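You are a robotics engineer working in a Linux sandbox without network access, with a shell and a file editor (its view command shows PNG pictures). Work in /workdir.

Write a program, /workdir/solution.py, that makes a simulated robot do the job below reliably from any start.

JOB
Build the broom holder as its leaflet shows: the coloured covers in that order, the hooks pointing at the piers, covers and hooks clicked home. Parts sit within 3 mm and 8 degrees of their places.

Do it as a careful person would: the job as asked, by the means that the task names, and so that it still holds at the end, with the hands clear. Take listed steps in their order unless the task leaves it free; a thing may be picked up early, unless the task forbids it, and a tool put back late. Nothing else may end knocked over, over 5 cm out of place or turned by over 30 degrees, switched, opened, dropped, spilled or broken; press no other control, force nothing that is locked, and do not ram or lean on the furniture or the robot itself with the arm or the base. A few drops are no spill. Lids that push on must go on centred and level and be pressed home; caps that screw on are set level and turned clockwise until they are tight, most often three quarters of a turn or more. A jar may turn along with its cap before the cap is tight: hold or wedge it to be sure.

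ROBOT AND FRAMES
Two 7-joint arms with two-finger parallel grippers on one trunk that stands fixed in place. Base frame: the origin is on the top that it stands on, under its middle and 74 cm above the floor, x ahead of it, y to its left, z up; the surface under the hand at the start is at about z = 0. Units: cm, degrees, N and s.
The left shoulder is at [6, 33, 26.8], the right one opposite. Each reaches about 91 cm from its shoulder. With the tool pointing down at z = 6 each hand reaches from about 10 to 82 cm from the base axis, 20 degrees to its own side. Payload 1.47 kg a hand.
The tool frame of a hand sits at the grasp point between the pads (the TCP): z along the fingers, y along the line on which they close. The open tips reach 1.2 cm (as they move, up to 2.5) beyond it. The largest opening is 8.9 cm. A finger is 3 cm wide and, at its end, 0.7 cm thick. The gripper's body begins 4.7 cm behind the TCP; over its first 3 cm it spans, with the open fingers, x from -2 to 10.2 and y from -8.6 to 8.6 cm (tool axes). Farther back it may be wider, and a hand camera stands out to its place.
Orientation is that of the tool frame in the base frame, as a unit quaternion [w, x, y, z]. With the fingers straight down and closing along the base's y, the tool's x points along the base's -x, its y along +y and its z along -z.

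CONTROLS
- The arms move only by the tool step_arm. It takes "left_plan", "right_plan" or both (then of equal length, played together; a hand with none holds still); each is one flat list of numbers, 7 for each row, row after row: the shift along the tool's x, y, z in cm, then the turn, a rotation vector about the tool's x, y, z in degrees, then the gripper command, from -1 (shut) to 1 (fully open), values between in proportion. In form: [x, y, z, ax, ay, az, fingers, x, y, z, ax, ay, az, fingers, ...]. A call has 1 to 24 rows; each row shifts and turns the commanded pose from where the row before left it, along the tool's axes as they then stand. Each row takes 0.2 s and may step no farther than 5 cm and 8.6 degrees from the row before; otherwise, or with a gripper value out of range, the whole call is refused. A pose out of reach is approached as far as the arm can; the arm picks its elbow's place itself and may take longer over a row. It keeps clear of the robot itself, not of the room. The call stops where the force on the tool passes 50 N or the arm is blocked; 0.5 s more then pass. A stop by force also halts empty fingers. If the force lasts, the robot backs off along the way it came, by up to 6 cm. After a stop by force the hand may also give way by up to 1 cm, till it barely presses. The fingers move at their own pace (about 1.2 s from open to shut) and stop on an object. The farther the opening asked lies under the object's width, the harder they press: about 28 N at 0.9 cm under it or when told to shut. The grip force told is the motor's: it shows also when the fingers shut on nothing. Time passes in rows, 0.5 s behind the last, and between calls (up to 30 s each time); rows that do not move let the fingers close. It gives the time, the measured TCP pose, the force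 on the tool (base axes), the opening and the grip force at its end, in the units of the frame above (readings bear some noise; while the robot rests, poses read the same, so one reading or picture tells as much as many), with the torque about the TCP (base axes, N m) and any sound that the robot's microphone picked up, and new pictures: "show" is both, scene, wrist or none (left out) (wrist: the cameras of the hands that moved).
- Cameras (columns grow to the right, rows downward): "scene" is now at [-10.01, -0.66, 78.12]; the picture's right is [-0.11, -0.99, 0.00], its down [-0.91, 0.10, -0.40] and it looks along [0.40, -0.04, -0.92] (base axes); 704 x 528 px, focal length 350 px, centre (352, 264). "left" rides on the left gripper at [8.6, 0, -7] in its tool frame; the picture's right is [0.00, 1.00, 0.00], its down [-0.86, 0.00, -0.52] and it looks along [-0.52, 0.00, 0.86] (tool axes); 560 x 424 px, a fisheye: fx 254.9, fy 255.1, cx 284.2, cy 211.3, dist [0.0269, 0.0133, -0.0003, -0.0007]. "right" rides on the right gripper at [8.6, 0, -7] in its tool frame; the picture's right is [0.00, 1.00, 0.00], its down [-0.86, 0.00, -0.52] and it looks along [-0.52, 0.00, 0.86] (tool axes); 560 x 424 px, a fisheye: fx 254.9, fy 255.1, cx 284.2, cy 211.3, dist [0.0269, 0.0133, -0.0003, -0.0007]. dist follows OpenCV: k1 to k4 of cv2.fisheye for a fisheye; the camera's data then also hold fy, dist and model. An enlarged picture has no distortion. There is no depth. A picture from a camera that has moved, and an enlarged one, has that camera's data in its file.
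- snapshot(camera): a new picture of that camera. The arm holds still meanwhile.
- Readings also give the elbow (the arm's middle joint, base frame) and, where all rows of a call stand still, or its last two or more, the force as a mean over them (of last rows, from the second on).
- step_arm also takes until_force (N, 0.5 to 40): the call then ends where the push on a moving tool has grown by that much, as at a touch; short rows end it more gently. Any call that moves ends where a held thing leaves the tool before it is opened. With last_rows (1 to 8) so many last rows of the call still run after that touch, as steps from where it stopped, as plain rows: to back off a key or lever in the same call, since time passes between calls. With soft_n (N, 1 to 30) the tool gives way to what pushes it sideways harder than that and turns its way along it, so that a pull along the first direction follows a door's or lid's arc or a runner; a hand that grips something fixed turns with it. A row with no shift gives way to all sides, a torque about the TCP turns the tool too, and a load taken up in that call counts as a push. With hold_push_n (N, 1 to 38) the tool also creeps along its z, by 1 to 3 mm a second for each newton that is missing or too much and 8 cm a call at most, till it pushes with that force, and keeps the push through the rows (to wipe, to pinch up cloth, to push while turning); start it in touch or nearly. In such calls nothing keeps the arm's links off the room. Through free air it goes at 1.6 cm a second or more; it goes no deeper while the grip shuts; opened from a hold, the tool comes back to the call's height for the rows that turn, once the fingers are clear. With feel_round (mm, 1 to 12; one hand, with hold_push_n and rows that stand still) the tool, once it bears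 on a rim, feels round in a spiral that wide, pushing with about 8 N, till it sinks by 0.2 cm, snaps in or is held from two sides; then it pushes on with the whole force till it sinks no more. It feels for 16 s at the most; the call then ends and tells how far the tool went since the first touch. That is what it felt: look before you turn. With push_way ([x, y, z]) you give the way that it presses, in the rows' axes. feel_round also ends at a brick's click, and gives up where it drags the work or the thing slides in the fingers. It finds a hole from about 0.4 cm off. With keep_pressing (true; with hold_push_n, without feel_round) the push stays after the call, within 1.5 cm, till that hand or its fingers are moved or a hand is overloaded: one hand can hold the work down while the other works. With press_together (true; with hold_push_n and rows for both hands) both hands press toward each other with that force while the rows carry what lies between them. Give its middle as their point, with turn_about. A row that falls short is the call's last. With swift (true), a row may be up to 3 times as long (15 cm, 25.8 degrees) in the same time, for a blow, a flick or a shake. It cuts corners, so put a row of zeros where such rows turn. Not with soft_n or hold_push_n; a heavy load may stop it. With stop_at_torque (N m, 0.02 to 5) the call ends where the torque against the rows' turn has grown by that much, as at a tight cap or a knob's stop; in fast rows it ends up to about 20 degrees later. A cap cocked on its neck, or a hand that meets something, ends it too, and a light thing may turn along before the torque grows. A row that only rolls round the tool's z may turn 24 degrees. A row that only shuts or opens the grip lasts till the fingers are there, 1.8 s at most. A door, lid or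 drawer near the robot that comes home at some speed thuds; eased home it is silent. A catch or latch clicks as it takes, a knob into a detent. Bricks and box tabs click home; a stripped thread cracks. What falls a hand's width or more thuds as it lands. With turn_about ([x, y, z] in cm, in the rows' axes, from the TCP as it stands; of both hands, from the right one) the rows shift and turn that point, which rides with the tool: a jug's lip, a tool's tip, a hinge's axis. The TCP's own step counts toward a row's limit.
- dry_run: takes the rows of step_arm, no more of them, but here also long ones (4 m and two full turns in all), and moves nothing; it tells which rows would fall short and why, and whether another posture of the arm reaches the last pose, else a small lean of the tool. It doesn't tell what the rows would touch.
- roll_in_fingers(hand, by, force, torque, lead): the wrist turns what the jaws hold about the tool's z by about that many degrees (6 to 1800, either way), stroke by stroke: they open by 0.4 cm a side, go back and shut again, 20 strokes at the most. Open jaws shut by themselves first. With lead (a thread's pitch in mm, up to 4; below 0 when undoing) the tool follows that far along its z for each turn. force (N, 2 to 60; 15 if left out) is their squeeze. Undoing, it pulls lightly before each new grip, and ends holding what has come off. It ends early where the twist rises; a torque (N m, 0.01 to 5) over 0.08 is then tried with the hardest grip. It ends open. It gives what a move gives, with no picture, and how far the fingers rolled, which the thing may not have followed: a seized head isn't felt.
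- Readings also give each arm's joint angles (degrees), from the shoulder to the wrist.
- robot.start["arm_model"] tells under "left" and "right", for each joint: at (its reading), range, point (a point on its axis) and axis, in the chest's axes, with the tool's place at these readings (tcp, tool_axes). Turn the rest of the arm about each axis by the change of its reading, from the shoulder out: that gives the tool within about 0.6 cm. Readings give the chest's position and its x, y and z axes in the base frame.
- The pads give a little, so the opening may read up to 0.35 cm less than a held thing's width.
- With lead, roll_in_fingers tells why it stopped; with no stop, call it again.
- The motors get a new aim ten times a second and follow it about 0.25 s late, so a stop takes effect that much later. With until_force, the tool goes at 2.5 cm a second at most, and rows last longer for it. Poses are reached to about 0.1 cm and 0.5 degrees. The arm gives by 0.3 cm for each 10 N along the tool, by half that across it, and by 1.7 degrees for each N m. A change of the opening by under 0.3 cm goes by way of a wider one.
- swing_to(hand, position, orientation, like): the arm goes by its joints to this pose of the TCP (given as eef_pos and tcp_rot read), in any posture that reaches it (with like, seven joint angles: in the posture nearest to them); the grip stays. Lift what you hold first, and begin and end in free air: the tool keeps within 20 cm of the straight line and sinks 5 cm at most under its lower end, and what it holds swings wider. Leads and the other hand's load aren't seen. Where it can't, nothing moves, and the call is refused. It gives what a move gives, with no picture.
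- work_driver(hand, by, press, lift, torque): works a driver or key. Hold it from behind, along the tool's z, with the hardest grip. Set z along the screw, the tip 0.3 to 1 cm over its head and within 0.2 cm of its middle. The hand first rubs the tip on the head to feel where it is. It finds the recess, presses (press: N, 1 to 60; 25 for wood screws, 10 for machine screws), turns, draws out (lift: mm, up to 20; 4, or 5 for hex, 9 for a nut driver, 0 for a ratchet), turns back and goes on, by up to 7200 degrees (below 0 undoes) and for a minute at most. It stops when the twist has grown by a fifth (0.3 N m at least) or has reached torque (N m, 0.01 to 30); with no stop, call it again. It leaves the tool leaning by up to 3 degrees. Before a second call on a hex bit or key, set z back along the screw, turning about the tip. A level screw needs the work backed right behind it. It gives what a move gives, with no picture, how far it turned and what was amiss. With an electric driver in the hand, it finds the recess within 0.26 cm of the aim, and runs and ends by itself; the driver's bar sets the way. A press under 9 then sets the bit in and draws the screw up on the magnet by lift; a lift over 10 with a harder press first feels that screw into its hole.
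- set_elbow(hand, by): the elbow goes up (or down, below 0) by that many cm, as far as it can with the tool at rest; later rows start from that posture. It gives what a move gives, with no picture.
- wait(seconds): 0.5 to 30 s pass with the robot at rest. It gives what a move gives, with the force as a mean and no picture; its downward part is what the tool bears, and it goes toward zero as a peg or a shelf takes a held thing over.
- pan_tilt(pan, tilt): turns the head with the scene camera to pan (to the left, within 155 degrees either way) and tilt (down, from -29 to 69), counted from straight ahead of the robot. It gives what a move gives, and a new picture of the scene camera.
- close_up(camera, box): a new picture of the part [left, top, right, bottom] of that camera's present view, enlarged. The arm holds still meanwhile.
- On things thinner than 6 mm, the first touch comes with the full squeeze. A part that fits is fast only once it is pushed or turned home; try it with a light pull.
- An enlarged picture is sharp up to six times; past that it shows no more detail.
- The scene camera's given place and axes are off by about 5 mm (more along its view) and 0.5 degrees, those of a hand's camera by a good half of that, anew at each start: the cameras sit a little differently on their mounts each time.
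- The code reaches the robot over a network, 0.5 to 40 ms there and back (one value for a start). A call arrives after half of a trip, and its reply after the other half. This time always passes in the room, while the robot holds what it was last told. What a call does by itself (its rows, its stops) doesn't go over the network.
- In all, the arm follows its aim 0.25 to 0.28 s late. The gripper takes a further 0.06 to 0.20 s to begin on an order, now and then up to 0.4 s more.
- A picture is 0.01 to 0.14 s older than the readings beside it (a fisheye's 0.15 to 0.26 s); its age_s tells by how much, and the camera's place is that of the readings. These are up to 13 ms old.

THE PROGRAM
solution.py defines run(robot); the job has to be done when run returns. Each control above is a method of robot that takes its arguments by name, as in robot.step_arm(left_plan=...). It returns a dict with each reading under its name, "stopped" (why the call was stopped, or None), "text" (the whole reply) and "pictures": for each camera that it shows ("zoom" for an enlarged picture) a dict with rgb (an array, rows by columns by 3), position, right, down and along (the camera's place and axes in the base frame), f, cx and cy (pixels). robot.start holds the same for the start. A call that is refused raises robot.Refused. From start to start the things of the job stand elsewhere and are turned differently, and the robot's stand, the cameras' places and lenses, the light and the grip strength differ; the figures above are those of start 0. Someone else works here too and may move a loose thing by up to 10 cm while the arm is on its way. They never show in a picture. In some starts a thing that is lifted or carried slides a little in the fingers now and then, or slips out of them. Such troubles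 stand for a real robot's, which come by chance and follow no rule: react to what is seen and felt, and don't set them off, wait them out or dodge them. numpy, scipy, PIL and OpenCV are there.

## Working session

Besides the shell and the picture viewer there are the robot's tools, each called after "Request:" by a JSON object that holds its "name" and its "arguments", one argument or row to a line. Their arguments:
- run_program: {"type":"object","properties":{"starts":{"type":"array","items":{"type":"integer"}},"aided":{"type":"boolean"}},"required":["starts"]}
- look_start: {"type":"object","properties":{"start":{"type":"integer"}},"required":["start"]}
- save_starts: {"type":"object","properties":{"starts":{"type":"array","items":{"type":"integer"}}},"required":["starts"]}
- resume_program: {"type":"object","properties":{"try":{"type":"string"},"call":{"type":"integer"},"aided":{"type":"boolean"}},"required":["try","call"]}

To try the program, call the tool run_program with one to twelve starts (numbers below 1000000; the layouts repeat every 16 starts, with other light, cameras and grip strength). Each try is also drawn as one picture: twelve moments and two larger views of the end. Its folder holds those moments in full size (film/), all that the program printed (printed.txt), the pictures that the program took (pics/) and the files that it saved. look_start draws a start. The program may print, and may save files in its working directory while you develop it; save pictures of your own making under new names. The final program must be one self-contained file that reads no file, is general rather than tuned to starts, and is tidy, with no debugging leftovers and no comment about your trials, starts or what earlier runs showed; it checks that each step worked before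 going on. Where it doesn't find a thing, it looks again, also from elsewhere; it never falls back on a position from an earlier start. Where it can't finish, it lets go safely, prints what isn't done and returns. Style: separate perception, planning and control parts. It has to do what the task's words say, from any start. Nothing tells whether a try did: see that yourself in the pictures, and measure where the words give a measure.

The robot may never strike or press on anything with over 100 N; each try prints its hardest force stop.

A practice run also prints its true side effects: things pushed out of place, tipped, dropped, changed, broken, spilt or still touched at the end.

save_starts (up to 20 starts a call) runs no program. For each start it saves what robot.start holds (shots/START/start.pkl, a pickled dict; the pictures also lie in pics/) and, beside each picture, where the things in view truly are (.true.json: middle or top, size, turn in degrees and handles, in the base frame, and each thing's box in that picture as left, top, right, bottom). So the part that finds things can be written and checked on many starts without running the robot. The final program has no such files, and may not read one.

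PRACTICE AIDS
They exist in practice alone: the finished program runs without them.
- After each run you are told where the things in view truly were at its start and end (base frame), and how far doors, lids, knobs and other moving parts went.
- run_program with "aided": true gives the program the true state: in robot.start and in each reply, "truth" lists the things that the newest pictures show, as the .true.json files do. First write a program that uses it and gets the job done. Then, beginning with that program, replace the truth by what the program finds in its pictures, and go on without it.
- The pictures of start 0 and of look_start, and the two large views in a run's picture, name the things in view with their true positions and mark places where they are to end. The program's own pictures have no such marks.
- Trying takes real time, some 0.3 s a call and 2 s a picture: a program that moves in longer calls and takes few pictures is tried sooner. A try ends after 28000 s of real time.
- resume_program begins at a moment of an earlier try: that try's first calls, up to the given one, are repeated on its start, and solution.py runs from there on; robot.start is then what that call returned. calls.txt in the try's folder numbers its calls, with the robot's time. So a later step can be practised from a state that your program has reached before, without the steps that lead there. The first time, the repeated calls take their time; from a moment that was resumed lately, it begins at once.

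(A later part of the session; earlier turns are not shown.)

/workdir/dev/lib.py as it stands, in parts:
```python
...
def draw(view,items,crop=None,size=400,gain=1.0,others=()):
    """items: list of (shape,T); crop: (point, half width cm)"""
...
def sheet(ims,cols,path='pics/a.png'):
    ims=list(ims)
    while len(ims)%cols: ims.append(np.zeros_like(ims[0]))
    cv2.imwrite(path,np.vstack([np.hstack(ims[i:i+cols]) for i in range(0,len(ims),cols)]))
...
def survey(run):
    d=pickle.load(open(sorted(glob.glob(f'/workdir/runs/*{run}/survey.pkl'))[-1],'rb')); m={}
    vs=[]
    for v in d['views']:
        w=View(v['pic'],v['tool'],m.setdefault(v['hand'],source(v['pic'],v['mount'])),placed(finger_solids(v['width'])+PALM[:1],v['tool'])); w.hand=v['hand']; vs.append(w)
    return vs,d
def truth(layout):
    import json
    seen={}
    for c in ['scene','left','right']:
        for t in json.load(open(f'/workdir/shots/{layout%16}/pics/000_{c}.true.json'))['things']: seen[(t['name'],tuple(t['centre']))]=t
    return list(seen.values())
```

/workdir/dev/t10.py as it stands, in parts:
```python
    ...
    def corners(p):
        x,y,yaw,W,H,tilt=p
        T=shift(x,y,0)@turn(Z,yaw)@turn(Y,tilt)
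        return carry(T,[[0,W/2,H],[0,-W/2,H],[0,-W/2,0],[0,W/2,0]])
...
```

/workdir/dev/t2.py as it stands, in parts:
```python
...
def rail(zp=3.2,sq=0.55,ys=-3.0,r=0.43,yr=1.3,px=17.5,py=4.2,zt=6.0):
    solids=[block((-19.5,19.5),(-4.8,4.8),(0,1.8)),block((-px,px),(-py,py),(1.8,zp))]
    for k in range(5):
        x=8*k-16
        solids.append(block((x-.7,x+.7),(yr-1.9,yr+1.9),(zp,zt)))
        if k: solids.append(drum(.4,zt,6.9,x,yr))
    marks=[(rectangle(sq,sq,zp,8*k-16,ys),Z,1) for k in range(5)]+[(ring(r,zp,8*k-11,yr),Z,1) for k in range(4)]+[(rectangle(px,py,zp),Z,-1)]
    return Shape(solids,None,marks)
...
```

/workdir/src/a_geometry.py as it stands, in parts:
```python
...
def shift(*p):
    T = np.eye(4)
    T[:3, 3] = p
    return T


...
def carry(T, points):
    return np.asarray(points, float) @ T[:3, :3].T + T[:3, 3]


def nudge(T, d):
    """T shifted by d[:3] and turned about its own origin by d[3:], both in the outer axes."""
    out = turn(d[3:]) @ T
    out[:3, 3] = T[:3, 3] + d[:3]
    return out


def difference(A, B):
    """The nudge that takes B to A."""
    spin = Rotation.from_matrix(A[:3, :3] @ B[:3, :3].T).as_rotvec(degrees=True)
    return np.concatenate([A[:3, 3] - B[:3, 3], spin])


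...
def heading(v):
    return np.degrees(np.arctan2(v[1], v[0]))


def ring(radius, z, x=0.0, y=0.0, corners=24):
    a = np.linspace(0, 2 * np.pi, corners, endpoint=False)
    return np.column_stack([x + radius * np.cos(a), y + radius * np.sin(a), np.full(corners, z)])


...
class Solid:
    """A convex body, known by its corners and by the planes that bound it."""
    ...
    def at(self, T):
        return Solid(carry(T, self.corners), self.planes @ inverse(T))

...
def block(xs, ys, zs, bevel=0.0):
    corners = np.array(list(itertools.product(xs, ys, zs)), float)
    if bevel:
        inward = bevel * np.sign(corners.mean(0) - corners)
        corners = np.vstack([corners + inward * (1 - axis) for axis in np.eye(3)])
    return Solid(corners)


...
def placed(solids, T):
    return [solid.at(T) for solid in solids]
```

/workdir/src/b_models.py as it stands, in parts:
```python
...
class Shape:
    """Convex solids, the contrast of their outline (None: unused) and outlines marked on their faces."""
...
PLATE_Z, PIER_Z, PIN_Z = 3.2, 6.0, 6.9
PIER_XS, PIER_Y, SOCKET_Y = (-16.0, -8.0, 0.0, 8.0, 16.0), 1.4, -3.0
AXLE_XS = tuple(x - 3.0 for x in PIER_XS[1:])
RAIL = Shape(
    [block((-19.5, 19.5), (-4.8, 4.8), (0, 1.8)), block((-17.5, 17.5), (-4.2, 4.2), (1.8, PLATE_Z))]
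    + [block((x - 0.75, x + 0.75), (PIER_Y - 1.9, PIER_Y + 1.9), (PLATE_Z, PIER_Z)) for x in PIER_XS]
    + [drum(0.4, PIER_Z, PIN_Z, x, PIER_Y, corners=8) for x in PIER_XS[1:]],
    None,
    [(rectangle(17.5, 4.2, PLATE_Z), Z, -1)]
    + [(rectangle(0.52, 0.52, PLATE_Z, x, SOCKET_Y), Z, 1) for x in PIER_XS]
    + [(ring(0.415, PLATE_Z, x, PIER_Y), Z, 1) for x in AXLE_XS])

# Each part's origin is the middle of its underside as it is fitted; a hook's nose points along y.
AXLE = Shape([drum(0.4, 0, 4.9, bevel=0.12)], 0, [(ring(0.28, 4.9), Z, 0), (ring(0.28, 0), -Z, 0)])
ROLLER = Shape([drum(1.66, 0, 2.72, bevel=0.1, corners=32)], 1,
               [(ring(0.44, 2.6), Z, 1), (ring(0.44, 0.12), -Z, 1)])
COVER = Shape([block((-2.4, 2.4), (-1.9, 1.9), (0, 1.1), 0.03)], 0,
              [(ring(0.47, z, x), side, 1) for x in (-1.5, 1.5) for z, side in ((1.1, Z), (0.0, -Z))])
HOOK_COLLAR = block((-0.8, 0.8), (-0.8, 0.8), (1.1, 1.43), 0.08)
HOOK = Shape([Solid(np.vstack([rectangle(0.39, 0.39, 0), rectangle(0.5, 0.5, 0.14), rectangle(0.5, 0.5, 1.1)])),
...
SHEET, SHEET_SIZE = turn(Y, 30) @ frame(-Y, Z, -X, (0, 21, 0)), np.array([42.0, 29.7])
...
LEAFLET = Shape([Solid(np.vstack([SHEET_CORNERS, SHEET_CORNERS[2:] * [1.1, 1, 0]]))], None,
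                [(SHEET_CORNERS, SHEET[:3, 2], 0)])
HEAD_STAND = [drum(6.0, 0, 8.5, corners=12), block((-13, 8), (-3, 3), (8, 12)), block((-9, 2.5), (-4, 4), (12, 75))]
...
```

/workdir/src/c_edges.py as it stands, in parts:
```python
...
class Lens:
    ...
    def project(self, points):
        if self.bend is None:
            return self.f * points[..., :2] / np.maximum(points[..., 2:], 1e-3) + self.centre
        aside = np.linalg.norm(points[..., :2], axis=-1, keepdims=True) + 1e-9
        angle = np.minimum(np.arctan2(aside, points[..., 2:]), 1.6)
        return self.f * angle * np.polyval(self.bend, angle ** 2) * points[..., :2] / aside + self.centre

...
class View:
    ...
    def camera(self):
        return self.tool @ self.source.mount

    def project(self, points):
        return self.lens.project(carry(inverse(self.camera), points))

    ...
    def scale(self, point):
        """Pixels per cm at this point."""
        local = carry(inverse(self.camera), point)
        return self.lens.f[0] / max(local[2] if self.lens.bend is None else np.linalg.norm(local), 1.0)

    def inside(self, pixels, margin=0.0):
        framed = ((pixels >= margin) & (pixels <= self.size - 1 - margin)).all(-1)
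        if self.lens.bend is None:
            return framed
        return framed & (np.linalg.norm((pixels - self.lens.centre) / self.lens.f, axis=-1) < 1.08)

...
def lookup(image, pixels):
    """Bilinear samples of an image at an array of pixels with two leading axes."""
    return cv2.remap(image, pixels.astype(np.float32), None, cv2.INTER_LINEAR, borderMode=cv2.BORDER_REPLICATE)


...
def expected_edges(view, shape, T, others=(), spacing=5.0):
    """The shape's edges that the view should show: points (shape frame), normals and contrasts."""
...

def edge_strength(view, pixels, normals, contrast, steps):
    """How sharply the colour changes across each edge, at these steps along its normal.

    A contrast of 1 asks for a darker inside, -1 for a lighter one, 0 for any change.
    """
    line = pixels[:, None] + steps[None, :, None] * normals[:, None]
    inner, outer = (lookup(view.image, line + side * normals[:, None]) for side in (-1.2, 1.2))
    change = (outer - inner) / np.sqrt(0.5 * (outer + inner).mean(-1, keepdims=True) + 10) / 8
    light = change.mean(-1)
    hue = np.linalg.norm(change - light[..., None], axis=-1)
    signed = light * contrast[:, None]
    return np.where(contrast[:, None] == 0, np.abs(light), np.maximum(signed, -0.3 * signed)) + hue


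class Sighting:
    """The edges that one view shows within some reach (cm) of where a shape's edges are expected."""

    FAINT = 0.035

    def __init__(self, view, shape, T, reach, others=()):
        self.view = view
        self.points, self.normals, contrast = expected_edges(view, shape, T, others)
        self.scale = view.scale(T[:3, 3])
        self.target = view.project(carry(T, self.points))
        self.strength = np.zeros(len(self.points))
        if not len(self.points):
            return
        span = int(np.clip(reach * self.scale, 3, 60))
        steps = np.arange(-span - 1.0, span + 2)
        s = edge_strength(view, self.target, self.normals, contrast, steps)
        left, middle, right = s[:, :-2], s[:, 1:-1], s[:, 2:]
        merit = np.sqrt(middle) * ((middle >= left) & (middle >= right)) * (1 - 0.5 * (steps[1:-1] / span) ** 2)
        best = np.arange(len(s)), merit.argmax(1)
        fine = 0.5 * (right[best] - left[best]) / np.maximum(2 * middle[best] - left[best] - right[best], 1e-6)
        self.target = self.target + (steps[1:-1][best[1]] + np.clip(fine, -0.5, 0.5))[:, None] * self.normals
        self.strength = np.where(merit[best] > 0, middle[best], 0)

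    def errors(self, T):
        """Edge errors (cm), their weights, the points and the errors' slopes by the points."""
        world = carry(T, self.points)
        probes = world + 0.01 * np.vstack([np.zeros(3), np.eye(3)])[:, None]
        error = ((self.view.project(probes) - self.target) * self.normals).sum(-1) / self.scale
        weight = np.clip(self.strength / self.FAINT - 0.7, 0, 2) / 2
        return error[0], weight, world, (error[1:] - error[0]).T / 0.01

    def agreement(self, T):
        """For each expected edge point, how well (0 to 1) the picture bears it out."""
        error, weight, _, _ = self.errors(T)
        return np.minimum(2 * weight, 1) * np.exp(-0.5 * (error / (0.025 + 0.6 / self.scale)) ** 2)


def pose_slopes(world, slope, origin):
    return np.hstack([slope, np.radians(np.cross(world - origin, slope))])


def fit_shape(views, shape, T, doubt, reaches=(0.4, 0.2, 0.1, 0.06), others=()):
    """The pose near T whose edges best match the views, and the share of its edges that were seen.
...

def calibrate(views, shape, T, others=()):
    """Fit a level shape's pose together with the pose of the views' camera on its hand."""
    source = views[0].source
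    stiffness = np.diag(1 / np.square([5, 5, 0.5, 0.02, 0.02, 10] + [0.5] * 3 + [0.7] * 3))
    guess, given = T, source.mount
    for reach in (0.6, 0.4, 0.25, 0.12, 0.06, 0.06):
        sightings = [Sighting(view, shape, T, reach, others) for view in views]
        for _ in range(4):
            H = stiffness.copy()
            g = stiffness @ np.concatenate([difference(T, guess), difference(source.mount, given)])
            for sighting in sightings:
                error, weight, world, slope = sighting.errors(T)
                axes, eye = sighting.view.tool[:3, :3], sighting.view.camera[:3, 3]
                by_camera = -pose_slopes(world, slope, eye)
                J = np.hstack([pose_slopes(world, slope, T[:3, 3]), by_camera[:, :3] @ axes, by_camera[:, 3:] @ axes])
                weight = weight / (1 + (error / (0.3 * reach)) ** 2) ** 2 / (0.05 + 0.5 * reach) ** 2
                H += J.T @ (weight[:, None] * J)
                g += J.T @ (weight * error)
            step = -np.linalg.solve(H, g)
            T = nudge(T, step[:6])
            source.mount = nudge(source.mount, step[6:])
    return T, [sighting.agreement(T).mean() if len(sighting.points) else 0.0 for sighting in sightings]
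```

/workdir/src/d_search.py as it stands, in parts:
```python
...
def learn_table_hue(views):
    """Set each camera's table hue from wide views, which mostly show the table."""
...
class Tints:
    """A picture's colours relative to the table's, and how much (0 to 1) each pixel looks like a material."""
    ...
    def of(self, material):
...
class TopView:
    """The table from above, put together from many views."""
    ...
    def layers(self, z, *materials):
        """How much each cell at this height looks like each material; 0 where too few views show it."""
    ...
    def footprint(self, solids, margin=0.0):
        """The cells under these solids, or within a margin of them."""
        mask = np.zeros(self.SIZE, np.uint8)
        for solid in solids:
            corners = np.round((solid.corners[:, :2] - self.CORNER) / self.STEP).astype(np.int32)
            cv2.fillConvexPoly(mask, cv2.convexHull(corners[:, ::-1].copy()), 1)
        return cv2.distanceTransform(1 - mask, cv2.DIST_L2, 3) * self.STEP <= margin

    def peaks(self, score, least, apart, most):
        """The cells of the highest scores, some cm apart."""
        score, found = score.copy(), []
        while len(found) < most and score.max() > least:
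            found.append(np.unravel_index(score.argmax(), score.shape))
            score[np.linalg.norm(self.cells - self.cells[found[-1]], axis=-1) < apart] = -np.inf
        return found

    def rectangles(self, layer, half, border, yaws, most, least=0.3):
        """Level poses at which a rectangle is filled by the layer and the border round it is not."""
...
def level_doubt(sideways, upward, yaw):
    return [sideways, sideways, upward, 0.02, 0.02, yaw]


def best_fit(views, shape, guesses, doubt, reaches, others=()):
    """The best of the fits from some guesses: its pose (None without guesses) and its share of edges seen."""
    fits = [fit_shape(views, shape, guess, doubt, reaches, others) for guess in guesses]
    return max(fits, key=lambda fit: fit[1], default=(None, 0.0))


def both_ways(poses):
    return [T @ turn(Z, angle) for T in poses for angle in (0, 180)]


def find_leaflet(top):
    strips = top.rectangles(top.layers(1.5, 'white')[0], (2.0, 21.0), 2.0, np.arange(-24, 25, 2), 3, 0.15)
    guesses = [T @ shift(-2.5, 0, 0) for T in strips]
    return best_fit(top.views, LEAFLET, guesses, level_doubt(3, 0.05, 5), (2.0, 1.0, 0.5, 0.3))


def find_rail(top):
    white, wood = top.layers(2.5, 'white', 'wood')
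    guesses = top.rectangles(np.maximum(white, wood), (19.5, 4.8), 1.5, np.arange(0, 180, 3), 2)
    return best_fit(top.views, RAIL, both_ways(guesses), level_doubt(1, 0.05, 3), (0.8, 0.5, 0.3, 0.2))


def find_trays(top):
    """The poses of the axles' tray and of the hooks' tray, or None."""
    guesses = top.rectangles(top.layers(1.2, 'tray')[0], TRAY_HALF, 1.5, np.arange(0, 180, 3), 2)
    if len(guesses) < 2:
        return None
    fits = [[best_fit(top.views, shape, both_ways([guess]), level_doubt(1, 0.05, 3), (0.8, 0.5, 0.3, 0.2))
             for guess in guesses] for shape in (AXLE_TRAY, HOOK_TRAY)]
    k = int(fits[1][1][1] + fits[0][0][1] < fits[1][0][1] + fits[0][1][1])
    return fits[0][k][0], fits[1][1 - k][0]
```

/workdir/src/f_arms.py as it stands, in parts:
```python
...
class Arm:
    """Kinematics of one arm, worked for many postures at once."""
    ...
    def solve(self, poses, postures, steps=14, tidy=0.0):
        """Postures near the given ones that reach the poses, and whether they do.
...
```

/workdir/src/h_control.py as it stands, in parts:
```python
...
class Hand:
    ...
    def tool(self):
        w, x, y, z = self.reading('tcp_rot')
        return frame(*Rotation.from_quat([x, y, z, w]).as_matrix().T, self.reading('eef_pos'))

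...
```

View /workdir/pics/a.png

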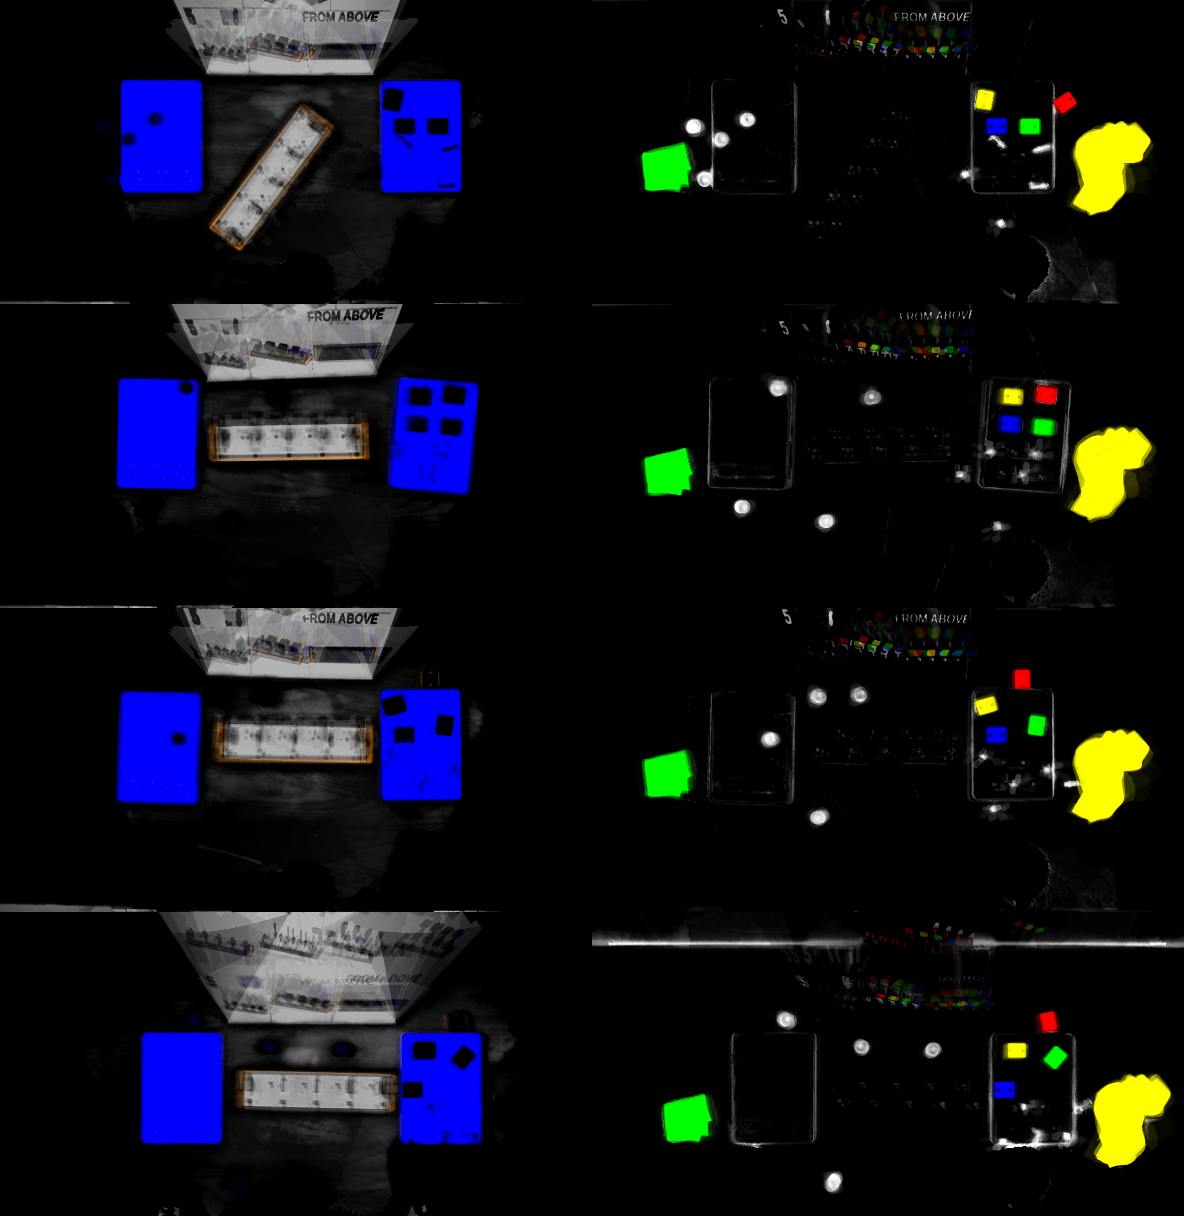

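```bash
cd /workdir && cat > dev/t12.py <<'EOF'
exec(open('/workdir/dev/lib.py').read())
ims=[]
for run in ('start97','start104'):
    vs,d=survey(run); learn_table_hue(vs)
    top=TopView(vs,Arm(d['start'],'left').column+Arm(d['start'],'right').column+HEAD_STAND)
    white, wood = top.layers(2.5, 'white', 'wood')
    gs=top.rectangles(np.maximum(white, wood), (19.5, 4.8), 1.5, np.arange(0, 180, 3), 2)
    for g in both_ways(gs[:1]):
        for reaches in ((0.8,0.5,0.3,0.2),(1.5,1.0,0.6,0.4,0.25)):
          for sel in (vs,vs[:6],vs[6:]):
            T,s=fit_shape(sel,RAIL,g,level_doubt(1,.05,3),reaches); print(g[:2,3],heading(g[:3,0]),T[:3,3],round(heading(T[:3,0]),1),round(s,2))
    T,s=find_rail(top)
    ims+=[draw(v,[(RAIL,T)],(T[:3,3],22),400) for v in (vs[0],vs[1],vs[6],vs[7])]
sheet(ims,4)
EOF
python3 dev/t12.py
```

```text
[37.5  0.5] 90.0 [37.551  0.669  0.079] 90.9 0.34
[37.5  0.5] 90.0 [37.586  0.406  0.056] 91.2 0.39
[37.5  0.5] 90.0 [37.478  0.729  0.005] 90.8 0.29
[37.5  0.5] 90.0 [37.581  0.808  0.142] 90.9 0.37
[37.5  0.5] 90.0 [37.603  0.415  0.09 ] 91.1 0.41
[37.5  0.5] 90.0 [37.485  1.231  0.028] 90.7 0.34
[37.5  0.5] -90.00000000000001 [37.522  0.695  0.027] -89.1 0.34
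[37.5  0.5] -90.00000000000001 [37.539  0.693  0.002] -88.9 0.36
[37.5  0.5] -90.00000000000001 [37.475  0.705  0.005] -89.2 0.34
[37.5  0.5] -90.00000000000001 [37.549  1.22   0.105] -89.1 0.45
[37.5  0.5] -90.00000000000001 [37.575  0.128  0.044] -88.9 0.35
[37.5  0.5] -90.00000000000001 [37.478  1.249  0.043] -89.3 0.46
[37.75 -0.25] 90.0 [38.032 -0.087 -0.007] 89.3 0.29
[37.75 -0.25] 90.0 [38.123 -0.072 -0.019] 89.5 0.28
[37.75 -0.25] 90.0 [38.028 -0.103  0.012] 89.3 0.34
[37.75 -0.25] 90.0 [38.039  0.071  0.035] 89.3 0.28
[37.75 -0.25] 90.0 [38.356  0.038  0.02 ] 88.7 0.37
[37.75 -0.25] 90.0 [38.026  0.154  0.008] 89.3 0.33
[37.75 -0.25] -90.00000000000001 [38.023 -0.087 -0.014] -90.6 0.33
[37.75 -0.25] -90.00000000000001 [38.044 -0.065  0.002] -90.1 0.35
[37.75 -0.25] -90.00000000000001 [38.03   0.229  0.034] -90.7 0.47
[37.75 -0.25] -90.00000000000001 [38.07   0.133  0.106] -90.6 0.37
[37.75 -0.25] -90.00000000000001 [38.353 -0.113  0.029] -91.3 0.51
[37.75 -0.25] -90.00000000000001 [38.025  0.36   0.019] -90.7 0.51
```

View /workdir/pics/a.png

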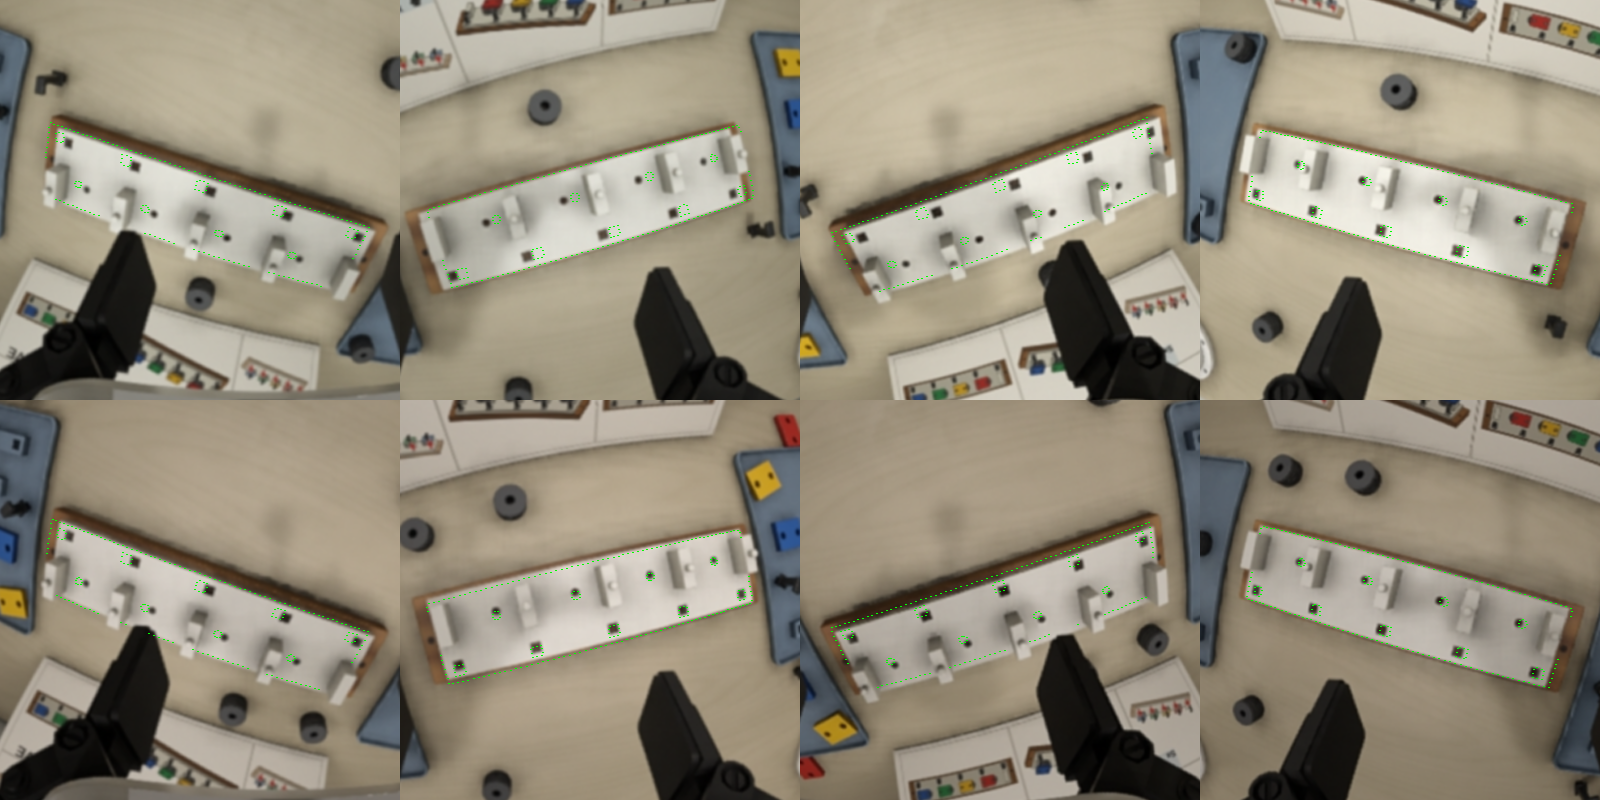

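```bash
cd /workdir && python3 - <<'EOF'
s=open('src/c_edges.py').read()
a=s.index("def calibrate(")
s=s[:a]+'''def slid(views, shape, T, radius, others=()):
    """T shifted sideways, within a radius, to where the views show most of the shape's edges."""
    offsets = np.mgrid[-radius:radius:21j, -radius:radius:21j, :1].reshape(3, -1).T
    score = -1e-3 * np.linalg.norm(offsets, axis=1)
    for view in views:
        points, normals, contrast = expected_edges(view, shape, T, others, spacing=8.0)
        if len(points):
            pixels = view.project(carry(T, points) + offsets[:, None])
            blur = 0.03 * radius * view.scale(T[:3, 3])
            strength = [edge_strength(view, pixels + side * normals, normals, contrast) for side in (-blur, 0, blur)]
            score += np.minimum(np.max(strength, 0), 0.2).sum(1)
    return shift(*offsets[score.argmax()]) @ T


def calibrate(views, shape, T, starts):
    """Fit a level shape's pose together with the pose of the views' camera on its hand.

    starts gives, for each view, where that view alone shows the shape.
    """
    source = views[0].source
    stiffness = np.diag(1 / np.square([5, 5, 0.5, 0.02, 0.02, 10] + [0.5] * 3 + [0.7] * 3))
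    guess, given = T, source.mount
    for stage, reach in enumerate((0.4, 0.25, 0.12, 0.06, 0.06)):
        sightings = [Sighting(view, shape, T if stage else start, reach) for view, start in zip(views, starts)]
        for tolerance in (0.3 * reach,) * 4 if stage else (2.0, 1.0, 0.5, 0.25, 0.12):
            H = stiffness.copy()
            g = stiffness @ np.concatenate([difference(T, guess), difference(source.mount, given)])
            for sighting in sightings:
                error, weight, world, slope = sighting.errors(T)
                axes, eye = sighting.view.tool[:3, :3], sighting.view.camera[:3, 3]
                by_camera = -pose_slopes(world, slope, eye)
                J = np.hstack([pose_slopes(world, slope, T[:3, 3]), by_camera[:, :3] @ axes, by_camera[:, 3:] @ axes])
                weight = weight / (1 + (error / tolerance) ** 2) ** 2 / (0.05 + 0.5 * reach) ** 2
                H += J.T @ (weight[:, None] * J)
                g += J.T @ (weight * error)
            step = -np.linalg.solve(H, g)
            T, source.mount = nudge(T, step[:6]), nudge(source.mount, step[6:])
    return T, np.concatenate([sighting.agreement(T) for sighting in sightings]).mean()
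'''
a=s.index("def edge_strength("); b=s.index("class Sighting")
s=s[:a]+'''def edge_strength(view, pixels, normals, contrast):
    """How sharply the colour changes across edges, for rows of pixels with one column for each edge.

    A contrast of 1 asks for a darker inside, -1 for a lighter one, 0 for any change.
    """
    inner, outer = (lookup(view.image, pixels + side * normals) for side in (-1.2, 1.2))
    change = (outer - inner) / np.sqrt(0.5 * (outer + inner).mean(-1, keepdims=True) + 10) / 8
    light = change.mean(-1)
    hue = np.linalg.norm(change - light[..., None], axis=-1)
    signed = light * contrast
    return np.where(contrast == 0, np.abs(light), np.maximum(signed, -0.3 * signed)) + hue


'''+s[b:]
s=s.replace("s = edge_strength(view, self.target, self.normals, contrast, steps)","s = edge_strength(view, self.target + steps[:, None, None] * self.normals, self.normals, contrast).T")
open('src/c_edges.py','w').write(s)
s=open('src/b_models.py').read()
s=s.replace('''    + [(ring(0.415, PLATE_Z, x, PIER_Y), Z, 1) for x in AXLE_XS])
''','''    + [(ring(0.415, PLATE_Z, x, PIER_Y), Z, 1) for x in AXLE_XS])
RAIL_HOLES = Shape(RAIL.solids, None, RAIL.marks[1:])
''')
open('src/b_models.py','w').write(s)
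s=open('src/d_search.py').read()
a=s.index("def find_rail"); b=s.index("def find_trays")
s=s[:a]+'''def align_rail(views, T, radius, others=()):
    """The rail's pose near T, set by its outline and by its holes, and the share of the holes' edges seen."""
    doubt = level_doubt(1, 0.03, 3)
    T = fit_shape(views, RAIL, T, doubt, (0.6 * radius, 0.4), others)[0]
    T = fit_shape(views, RAIL, slid(views, RAIL_HOLES, T, radius, others), doubt, (0.4, 0.2, 0.1), others)[0]
    return T, fit_shape(views, RAIL_HOLES, T, doubt, (0.2,), others)[1]


def find_rail(top):
    white, wood = top.layers(2.5, 'white', 'wood')
    guesses = top.rectangles(np.maximum(white, wood), (19.5, 4.8), 1.5, np.arange(0, 180, 3), 2)
    return max((align_rail(top.views, T, 2.0) for T in both_ways(guesses)), key=lambda fit: fit[1], default=(None, 0))


'''+s[b:]
open('src/d_search.py','w').write(s)
EOF
cat > dev/t12.py <<'EOF'
exec(open('/workdir/dev/lib.py').read())
ims=[]
for run in ('start97','start104','start99','007_start0'):
    vs,d=survey(run); learn_table_hue(vs); n=len(vs)//2
    for sel in (vs[:n],vs[n:]):
        top=TopView(sel,Arm(d['start'],'left').column+Arm(d['start'],'right').column+HEAD_STAND)
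        white, wood = top.layers(2.5, 'white', 'wood')
        gs=top.rectangles(np.maximum(white, wood), (19.5, 4.8), 1.5, np.arange(0, 180, 3), 2)
        t0=time.time()
        for g in both_ways(gs):
            T,s=align_rail(sel,g,2.0); print('  ',g[:2,3],T[:3,3],round(heading(T[:3,0]),1),round(s,2),round(time.time()-t0,1))
        T,s=find_rail(top); m0=sel[0].source.mount
        T,s=calibrate(sel,RAIL,T,[align_rail([v],T,1.2)[0] for v in sel]); print(run,T[:3,3],round(heading(T[:3,0]),1),round(s,2),difference(sel[0].source.mount,m0), find_leaflet(top)[0][:2,3])
EOF
python3 dev/t12.py
```

```text
   [37.5  2. ] [39.02   4.102  0.039] 91.1 0.25 0.2
   [37.5  2. ] [37.528  1.871  0.025] -88.9 0.45 0.4
   [37.5  -5.75] [36.332 -3.579  0.023] 91.0 0.25 0.6
   [37.5  -5.75] [37.675 -6.013  0.017] -88.9 0.42 0.8
start97 [37.547  1.829 -0.016] -89.1 0.85 [-0.019 -0.032 -0.178 -0.308  0.367 -0.045] [53.73   0.886]
   [37.5   1.75] [35.742  3.974  0.007] 90.6 0.24 0.3
   [37.5   1.75] [37.469  1.264  0.017] -89.3 0.45 0.5
   [37.5  9.5] [38.023  9.592  0.004] 90.8 0.21 0.8
   [37.5  9.5] [37.364  9.356  0.014] -89.2 0.45 1.1
start97 [37.487  1.623  0.238] -89.2 0.88 [-0.092 -0.379  0.057  0.21   0.211  0.029] [53.841  1.269]
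   [37.75 -0.25] [40.021  1.968 -0.013] 89.1 0.2 0.3
   [37.75 -0.25] [38.209  0.489 -0.008] -90.6 0.26 0.6
   [37.75 -8.  ] [38.171 -7.924  0.002] 88.7 0.21 0.8
   [37.75 -8.  ] [38.169 -7.7   -0.001] -91.3 0.22 1.1
start104 [38.39   0.503 -0.023] -91.0 0.85 [-0.349 -0.315 -0.137  0.381  0.411 -0.235] [55.175  1.415]
   [38.   0.5] [39.362  2.292  0.008] 89.6 0.26 0.3
   [38.   0.5] [38.129  0.366  0.013] -90.2 0.44 0.6
   [38.    8.25] [39.411 10.212  0.003] 89.4 0.25 0.8
   [38.    8.25] [38.188  8.354  0.005] -90.1 0.44 1.1
start104 [38.349  0.29   0.076] -91.0 0.92 [0.001 0.368 0.024 0.192 0.378 0.449] [55.147  1.642]
   [27.25  5.75] [27.76   5.886 -0.031] 143.3 0.57 0.3
   [27.25  5.75] [29.586  8.138 -0.014] -37.0 0.27 0.6
   [33.5   1.25] [34.039  1.099 -0.018] 143.1 0.5 0.8
   [33.5   1.25] [35.914  3.323 -0.016] -36.9 0.25 1.1
start99 [27.65   6.142  0.131] 142.8 0.88 [-0.419  0.012 -0.008 -0.177  0.218  0.211] [53.504  0.979]
   [28.    5.75] [27.675  6.092  0.013] 143.3 0.58 0.3
   [28.    5.75] [29.864  8.059 -0.003] -36.8 0.26 0.6
   [21.75 10.25] [21.289 10.856  0.008] 143.3 0.55 0.9
   [21.75 10.25] [21.96   8.37   0.002] -37.0 0.32 1.1
start99 [27.661  6.028  0.233] 143.0 0.92 [ 0.294  0.441  0.047  0.318 -0.351  0.075] [53.593  1.722]
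   [27.25 -5.5 ] [28.833 -3.247 -0.001] 88.6 0.27 0.3
   [27.25 -5.5 ] [27.143 -4.982  0.021] -91.4 0.55 0.6
   [27.5   2.25] [29.042  4.317 -0.004] 88.9 0.22 0.9
   [27.5   2.25] [27.314  2.596  0.019] -91.4 0.39 1.3
007_start0 [27.327 -5.23  -0.166] -91.2 0.9 [-0.096 -0.254  0.186  0.198 -0.008 -0.129] [44.244 -4.03 ]
   [27.25 -5.75] [28.927 -3.245 -0.026] 88.5 0.27 0.3
   [27.25 -5.75] [27.162 -5.17  -0.064] -91.4 0.72 0.6
   [27.5  2. ] [29.015  0.441 -0.011] 88.5 0.18 0.9
   [27.5  2. ] [27.354  2.829 -0.04 ] -91.4 0.58 1.2
007_start0 [27.25  -5.239 -0.219] -91.3 0.83 [-0.226 -0.037  0.165  0.068  0.105 -0.123] [44.186 -3.851]
```

```bash
cd /workdir && python3 - <<'EOF'
s=open('src/d_search.py').read()
a=s.index("def find_rail"); b=s.index("def find_trays")
s=s[:a]+'''def find_rail(top):
    """The rail's pose; each view has its own vote on which way round it lies."""
    white, wood = top.layers(2.5, 'white', 'wood')
    guesses = top.rectangles(np.maximum(white, wood), (19.5, 4.8), 1.5, np.arange(0, 180, 3), 1)
    votes = [sum(align_rail([view], T, 2.0)[1] for view in top.views) for T in both_ways(guesses)]
    return align_rail(top.views, both_ways(guesses)[np.argmax(votes)], 2.0)[0] if guesses else None


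'''+s[b:]
s=s.replace("""    return best_fit(top.views, LEAFLET, guesses, level_doubt(3, 0.05, 5), (2.0, 1.0, 0.5, 0.3))
""","""    return best_fit(top.views, LEAFLET, guesses, level_doubt(3, 0.05, 5), (2.0, 1.0, 0.5, 0.3))[0]
""")
s+='''

def read_leaflet(views, leaflet):
    """The covers' colours from left to right in the leaflet's plan view, or None."""
    step = 0.1
    cells = np.mgrid[27:41.5:step, 1.5:8:step, :1][..., 0].transpose(1, 2, 0)
    points = carry(leaflet @ SHEET, cells)
    total, weights = np.zeros((len(COLOURS), *cells.shape[:2])), np.zeros(cells.shape[:2])
    for view in views:
        tints, pixels = Tints(view), view.project(points)
        weight = lookup(tints.open, pixels) * view.inside(pixels) * view.scale(points.mean((0, 1))) ** 4
        total += [weight * lookup(tints.of(colour), pixels) for colour in COLOURS]
        weights += weight
    maps = ndimage.gaussian_filter(total / np.maximum(weights, 1), (0, 0.3 / step, 0.3 / step))
    spots = np.array([cells[np.unravel_index(layer.argmax(), layer.shape)][:2] for layer in maps])
    order = np.argsort(spots[:, 0])
    in_a_row = np.ptp(spots[:, 1]) < 1.0 and np.diff(spots[order, 0]).min() > 1.2
    return [COLOURS[k] for k in order] if in_a_row and maps.max((1, 2)).min() > 0.25 else None


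def find_cloths(top, free):
    """Flat hulls round the coloured patches that are too large to be covers."""
    coloured = (top.layers(1.0, 'yellow', 'green', 'red').max(0) > 0.5) & free
    labels, count = ndimage.label(ndimage.binary_opening(coloured, iterations=2))
    patches = [top.cells[labels == k + 1] for k in range(count)]
    return [Solid([[*cell, z] for cell in patch[ConvexHull(patch).vertices] for z in (0, 2.5)])
            for patch in patches if len(patch) * top.STEP ** 2 > 50]


def find_dark_spots(top, free, most):
    """Points at which something small and black may be, the likeliest first."""
    heights = np.array([0.9, 1.6, 2.6, 3.6])
    layers = np.array([ndimage.gaussian_filter(top.layers(z, 'black')[0], 0.45 / top.STEP) for z in heights])
    score = (layers.max(0) + layers.mean(0)) / 2 * free
    return [np.append(top.cells[cell], np.average(heights, weights=layers[:, cell[0], cell[1]] ** 2))
            for cell in top.peaks(score, 0.15, 2.6, most)]
'''
open('src/d_search.py','w').write(s)
s=open('src/b_models.py').read()
s=s.replace("HOOK_COLLAR = block","COLOURS = ('red', 'yellow', 'green', 'blue')\nHOOK_COLLAR = block")
open('src/b_models.py','w').write(s)
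EOF
cat > dev/t13.py <<'EOF'
exec(open('/workdir/dev/lib.py').read())
ims=[]
for run in ('start97','start104','start99','007_start0'):
    vs,d=survey(run); learn_table_hue(vs); n=len(vs)//2
    fixed=Arm(d['start'],'left').column+Arm(d['start'],'right').column+HEAD_STAND
    top=TopView(vs[:n],fixed); rail=find_rail(top); leaf=find_leaflet(top)
    for sel in (vs[:n],vs[n:]): rail,s=calibrate(sel,RAIL,rail,[align_rail([v],rail,2.0)[0] for v in sel])
    top=TopView(vs,fixed+placed(LEAFLET.solids,leaf)); t0=time.time()
    print(run,rail[:3,3],s,read_leaflet(vs,leaf),time.time()-t0)
    free=~top.footprint(fixed+placed(LEAFLET.solids,leaf)+placed(RAIL.solids,rail)+[block((17,40),(-100,100),(0,1)).at(leaf)])
    cl=find_cloths(top,free); print([(c.corners.min(0),c.corners.max(0),len(c.planes)) for c in cl])
    k=top.layers(2.0,'black')[0]*free
    for g in top.rectangles(k,(1.5,1.5),1.0,[0],6,0.25):
        T,s=best_fit(vs,ROLLER,[g,shift(0,0,.4)@g],level_doubt(1,.1,1),(0.6,0.3,0.2)); print('  roller',T[:3,3],round(s,2))
    for c,layer in zip(COLOURS,top.layers(1.2,*COLOURS)):
        for g in top.rectangles(layer*free,(2.4,1.9),1.0,np.arange(0,180,10),3,0.25):
            T,s=best_fit(vs,COVER,[g,shift(0,0,.4)@g],level_doubt(1,.1,8),(0.6,0.3,0.2)); print('  ',c,T[:3,3],round(heading(T[:3,0])),round(s,2))
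    print(np.array(find_dark_spots(top,free,14)).T.round(1))
    print([t['centre'] for t in truth(int(run.split('start')[1])) if 'hook' in t['name']])
EOF
python3 dev/t13.py
```

```text
start97 [37.489  1.625  0.23 ] 0.8839243002854672 ['red', 'yellow', 'green', 'blue'] 0.5876188278198242
[(array([ 18.25, -66.  ,   0.  ]), array([ 41.25, -46.25,   2.5 ]), 30), (array([24.25, 49.  ,  0.  ]), array([36. , 61. ,  2.5]), 18)]
  roller [17.348 15.328  0.013] 0.68
  roller [21.009 36.378  0.006] 0.78
  roller [50.802 27.3    0.446] 0.7
  roller [ 35.126 -25.584   0.004] 0.25
  roller [ 34.746 -36.683   0.401] 0.24
  roller [ 29.251 -18.41    0.392] 0.24
   red [ 49.271 -39.478   0.477] 82 0.69
   yellow [ 48.845 -30.953   0.443] 87 0.65
   yellow [ 21.829 -48.966   0.014] 151 0.39
   yellow [ 36.641 -63.738   0.012] 40 0.31
   green [ 41.214 -38.809   0.476] 86 0.68
   green [33.632 52.448 -0.   ] 103 0.38
   green [31.513 58.983  0.415] 5 0.26
   blue [ 41.867 -30.434   0.441] 86 0.66
[[ 17.2  21.   51.   35.   29.   34.5  16.2  29.2  48.5  50.2  34.2  31.5  37.   18. ]
 [ 15.2  36.2  27.2 -25.8 -18.2 -36.8 -27.8 -33.8   4.   24.8 -44.2 -44.  -44.5  12.8]
 [  2.1   2.1   2.1   2.2   2.1   2.2   2.1   2.4   2.1   2.8   1.7   1.7   1.7   3.1]]
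[[29.3, -18.4, 2.3], [29.4, -33.7, 2.8], [16.2, -27.4, 2.3]]
start104 [38.35   0.29   0.072] 0.9154425783223915 ['red', 'yellow', 'green', 'blue'] 0.6130990982055664
[(array([ 18.  , -65.75,   0.  ]), array([ 41.25, -46.25,   2.5 ]), 27), (array([24., 49.,  0.]), array([36. , 61. ,  2.5]), 19)]
  roller [39.022 29.404  0.421] 0.84
  roller [19.747 17.033 -0.016] 0.79
  roller [ 31.263 -40.658   0.395] 0.28
  roller [49.834 17.673 -0.015] 0.87
  roller [50.37   7.236 -0.044] 0.85
  roller [ 21.407 -26.543   0.383] 0.22
   red [ 54.37  -33.933  -0.034] 1 0.7
   yellow [ 47.717 -24.805   0.411] 107 0.74
   yellow [ 21.763 -48.876   0.01 ] 151 0.35
   yellow [ 36.723 -63.413  -0.007] 44 0.33
   green [ 42.58  -37.44    0.403] 171 0.8
   green [33.651 52.466  0.026] 103 0.4
   green [26.001 58.053  0.402] 89 0.26
   blue [ 40.321 -27.196   0.388] 90 0.76
[[ 39.2  19.8  31.2  21.8  49.8  27.8  27.8  50.2  34.8  71.8  29.   71.5  20.5  71.5]
 [ 29.8  17.  -40.2 -26.5  17.8 -45.5 -31.5   7.2 -24.   31.2 -41.8  34.   14.5  36.8]
 [  2.1   2.1   2.2   2.2   2.1   1.6   2.3   2.1   2.1   3.4   1.7   3.4   3.    3.4]]
[[21.7, -26.6, 2.3], [28.2, -31.5, 2.8], [27.7, -46.5, 1.0]]
start99 [27.656  6.027  0.263] 0.9161487720865404 ['red', 'yellow', 'green', 'blue'] 0.4853670597076416
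[(array([ 18., -66.,   0.]), array([ 41.25, -46.5 ,   2.5 ]), 26), (array([24.25, 49.  ,  0.  ]), array([36.  , 61.25,  2.5 ]), 19)]
  roller [40.162 48.157  0.079] 0.83
  roller [41.763 34.892  0.519] 0.82
  roller [27.183 45.473  0.354] 0.66
  roller [36.909 41.381  0.506] 0.83
  roller [ 28.224 -19.714   0.386] 0.28
  roller [ 16.033 -28.191   0.414] 0.26
   red [ 46.306 -44.65    0.288] 124 0.78
   yellow [ 47.05  -24.44    0.547] 169 0.73
   yellow [ 21.663 -49.003   0.03 ] 149 0.37
   yellow [ 36.689 -63.809   0.009] 42 0.32
   green [ 40.328 -35.707   0.501] 90 0.76
   green [33.447 51.9    0.386] 14 0.39
   green [31.855 59.278  0.011] 6 0.29
   blue [ 40.389 -27.239   0.493] 90 0.71
[[ 39.8  27.2  41.5  37.   28.2  16.   34.5  25.2  35.8  35.2  25.5  37.5  36.2  29.5]
 [ 48.2  45.2  35.5  41.2 -19.5 -28.2 -38.  -38.8 -28.2 -40.5 -36.  -26.2  43.8  43.8]
 [  2.1   2.2   2.1   2.2   2.1   2.1   1.9   1.8   1.8   2.    1.8   1.7   1.8   2.1]]
[[28.6, -19.6, 2.3], [16.3, -28.1, 2.3], [25.7, -37.8, 1.2]]
007_start0 [27.254 -5.241 -0.259] 0.8344022251351102 ['red', 'yellow', 'green', 'blue'] 0.5379879474639893
[(array([  8.25, -70.75,   0.  ]), array([ 31.25, -51.75,   2.5 ]), 28), (array([14.25, 43.75,  0.  ]), array([26. , 56. ,  2.5]), 19)]
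  roller [ 4.461 13.266 -0.088] 0.82
  roller [ 14.439 -28.853   0.391] 0.24
  roller [44.909 25.427 -0.133] 0.73
  roller [ 14.99  -37.318   0.393] 0.28
  roller [ 15.902 -44.584   0.409] 0.24
  roller [38.17   6.412 -0.106] 0.8
   red [ 44.585 -40.26   -0.087] 12 0.62
   yellow [ 37.405 -32.242   0.288] 91 0.67
   yellow [ 10.867 -54.692   0.407] 69 0.26
   yellow [ 26.617 -68.551   0.384] 47 0.33
   green [ 35.526 -41.975   0.075] 140 0.67
   green [16.3   52.996  0.41 ] 91 0.3
   green [21.755 54.165  0.41 ] 9 0.26
   blue [ 27.509 -29.319   0.074] 90 0.59
[[  5.2  15.8  14.5  45.   14.5  38.2  37.5  23.   17.   13.8  23.5   2.8  14.2   7. ]
 [ 13.2 -45.  -29.   25.2 -37.    6.5 -11.2 -47.2 -37.8 -31.5 -34.2  14.  -34.2  11.2]
 [  2.    2.1   2.1   2.    1.9   2.1   2.2   2.    2.2   1.9   2.2   1.2   2.6   3.2]]
[[14.6, -28.6, 2.7], [15.6, -37.0, 2.1], [15.7, -44.7, 2.7]]
```

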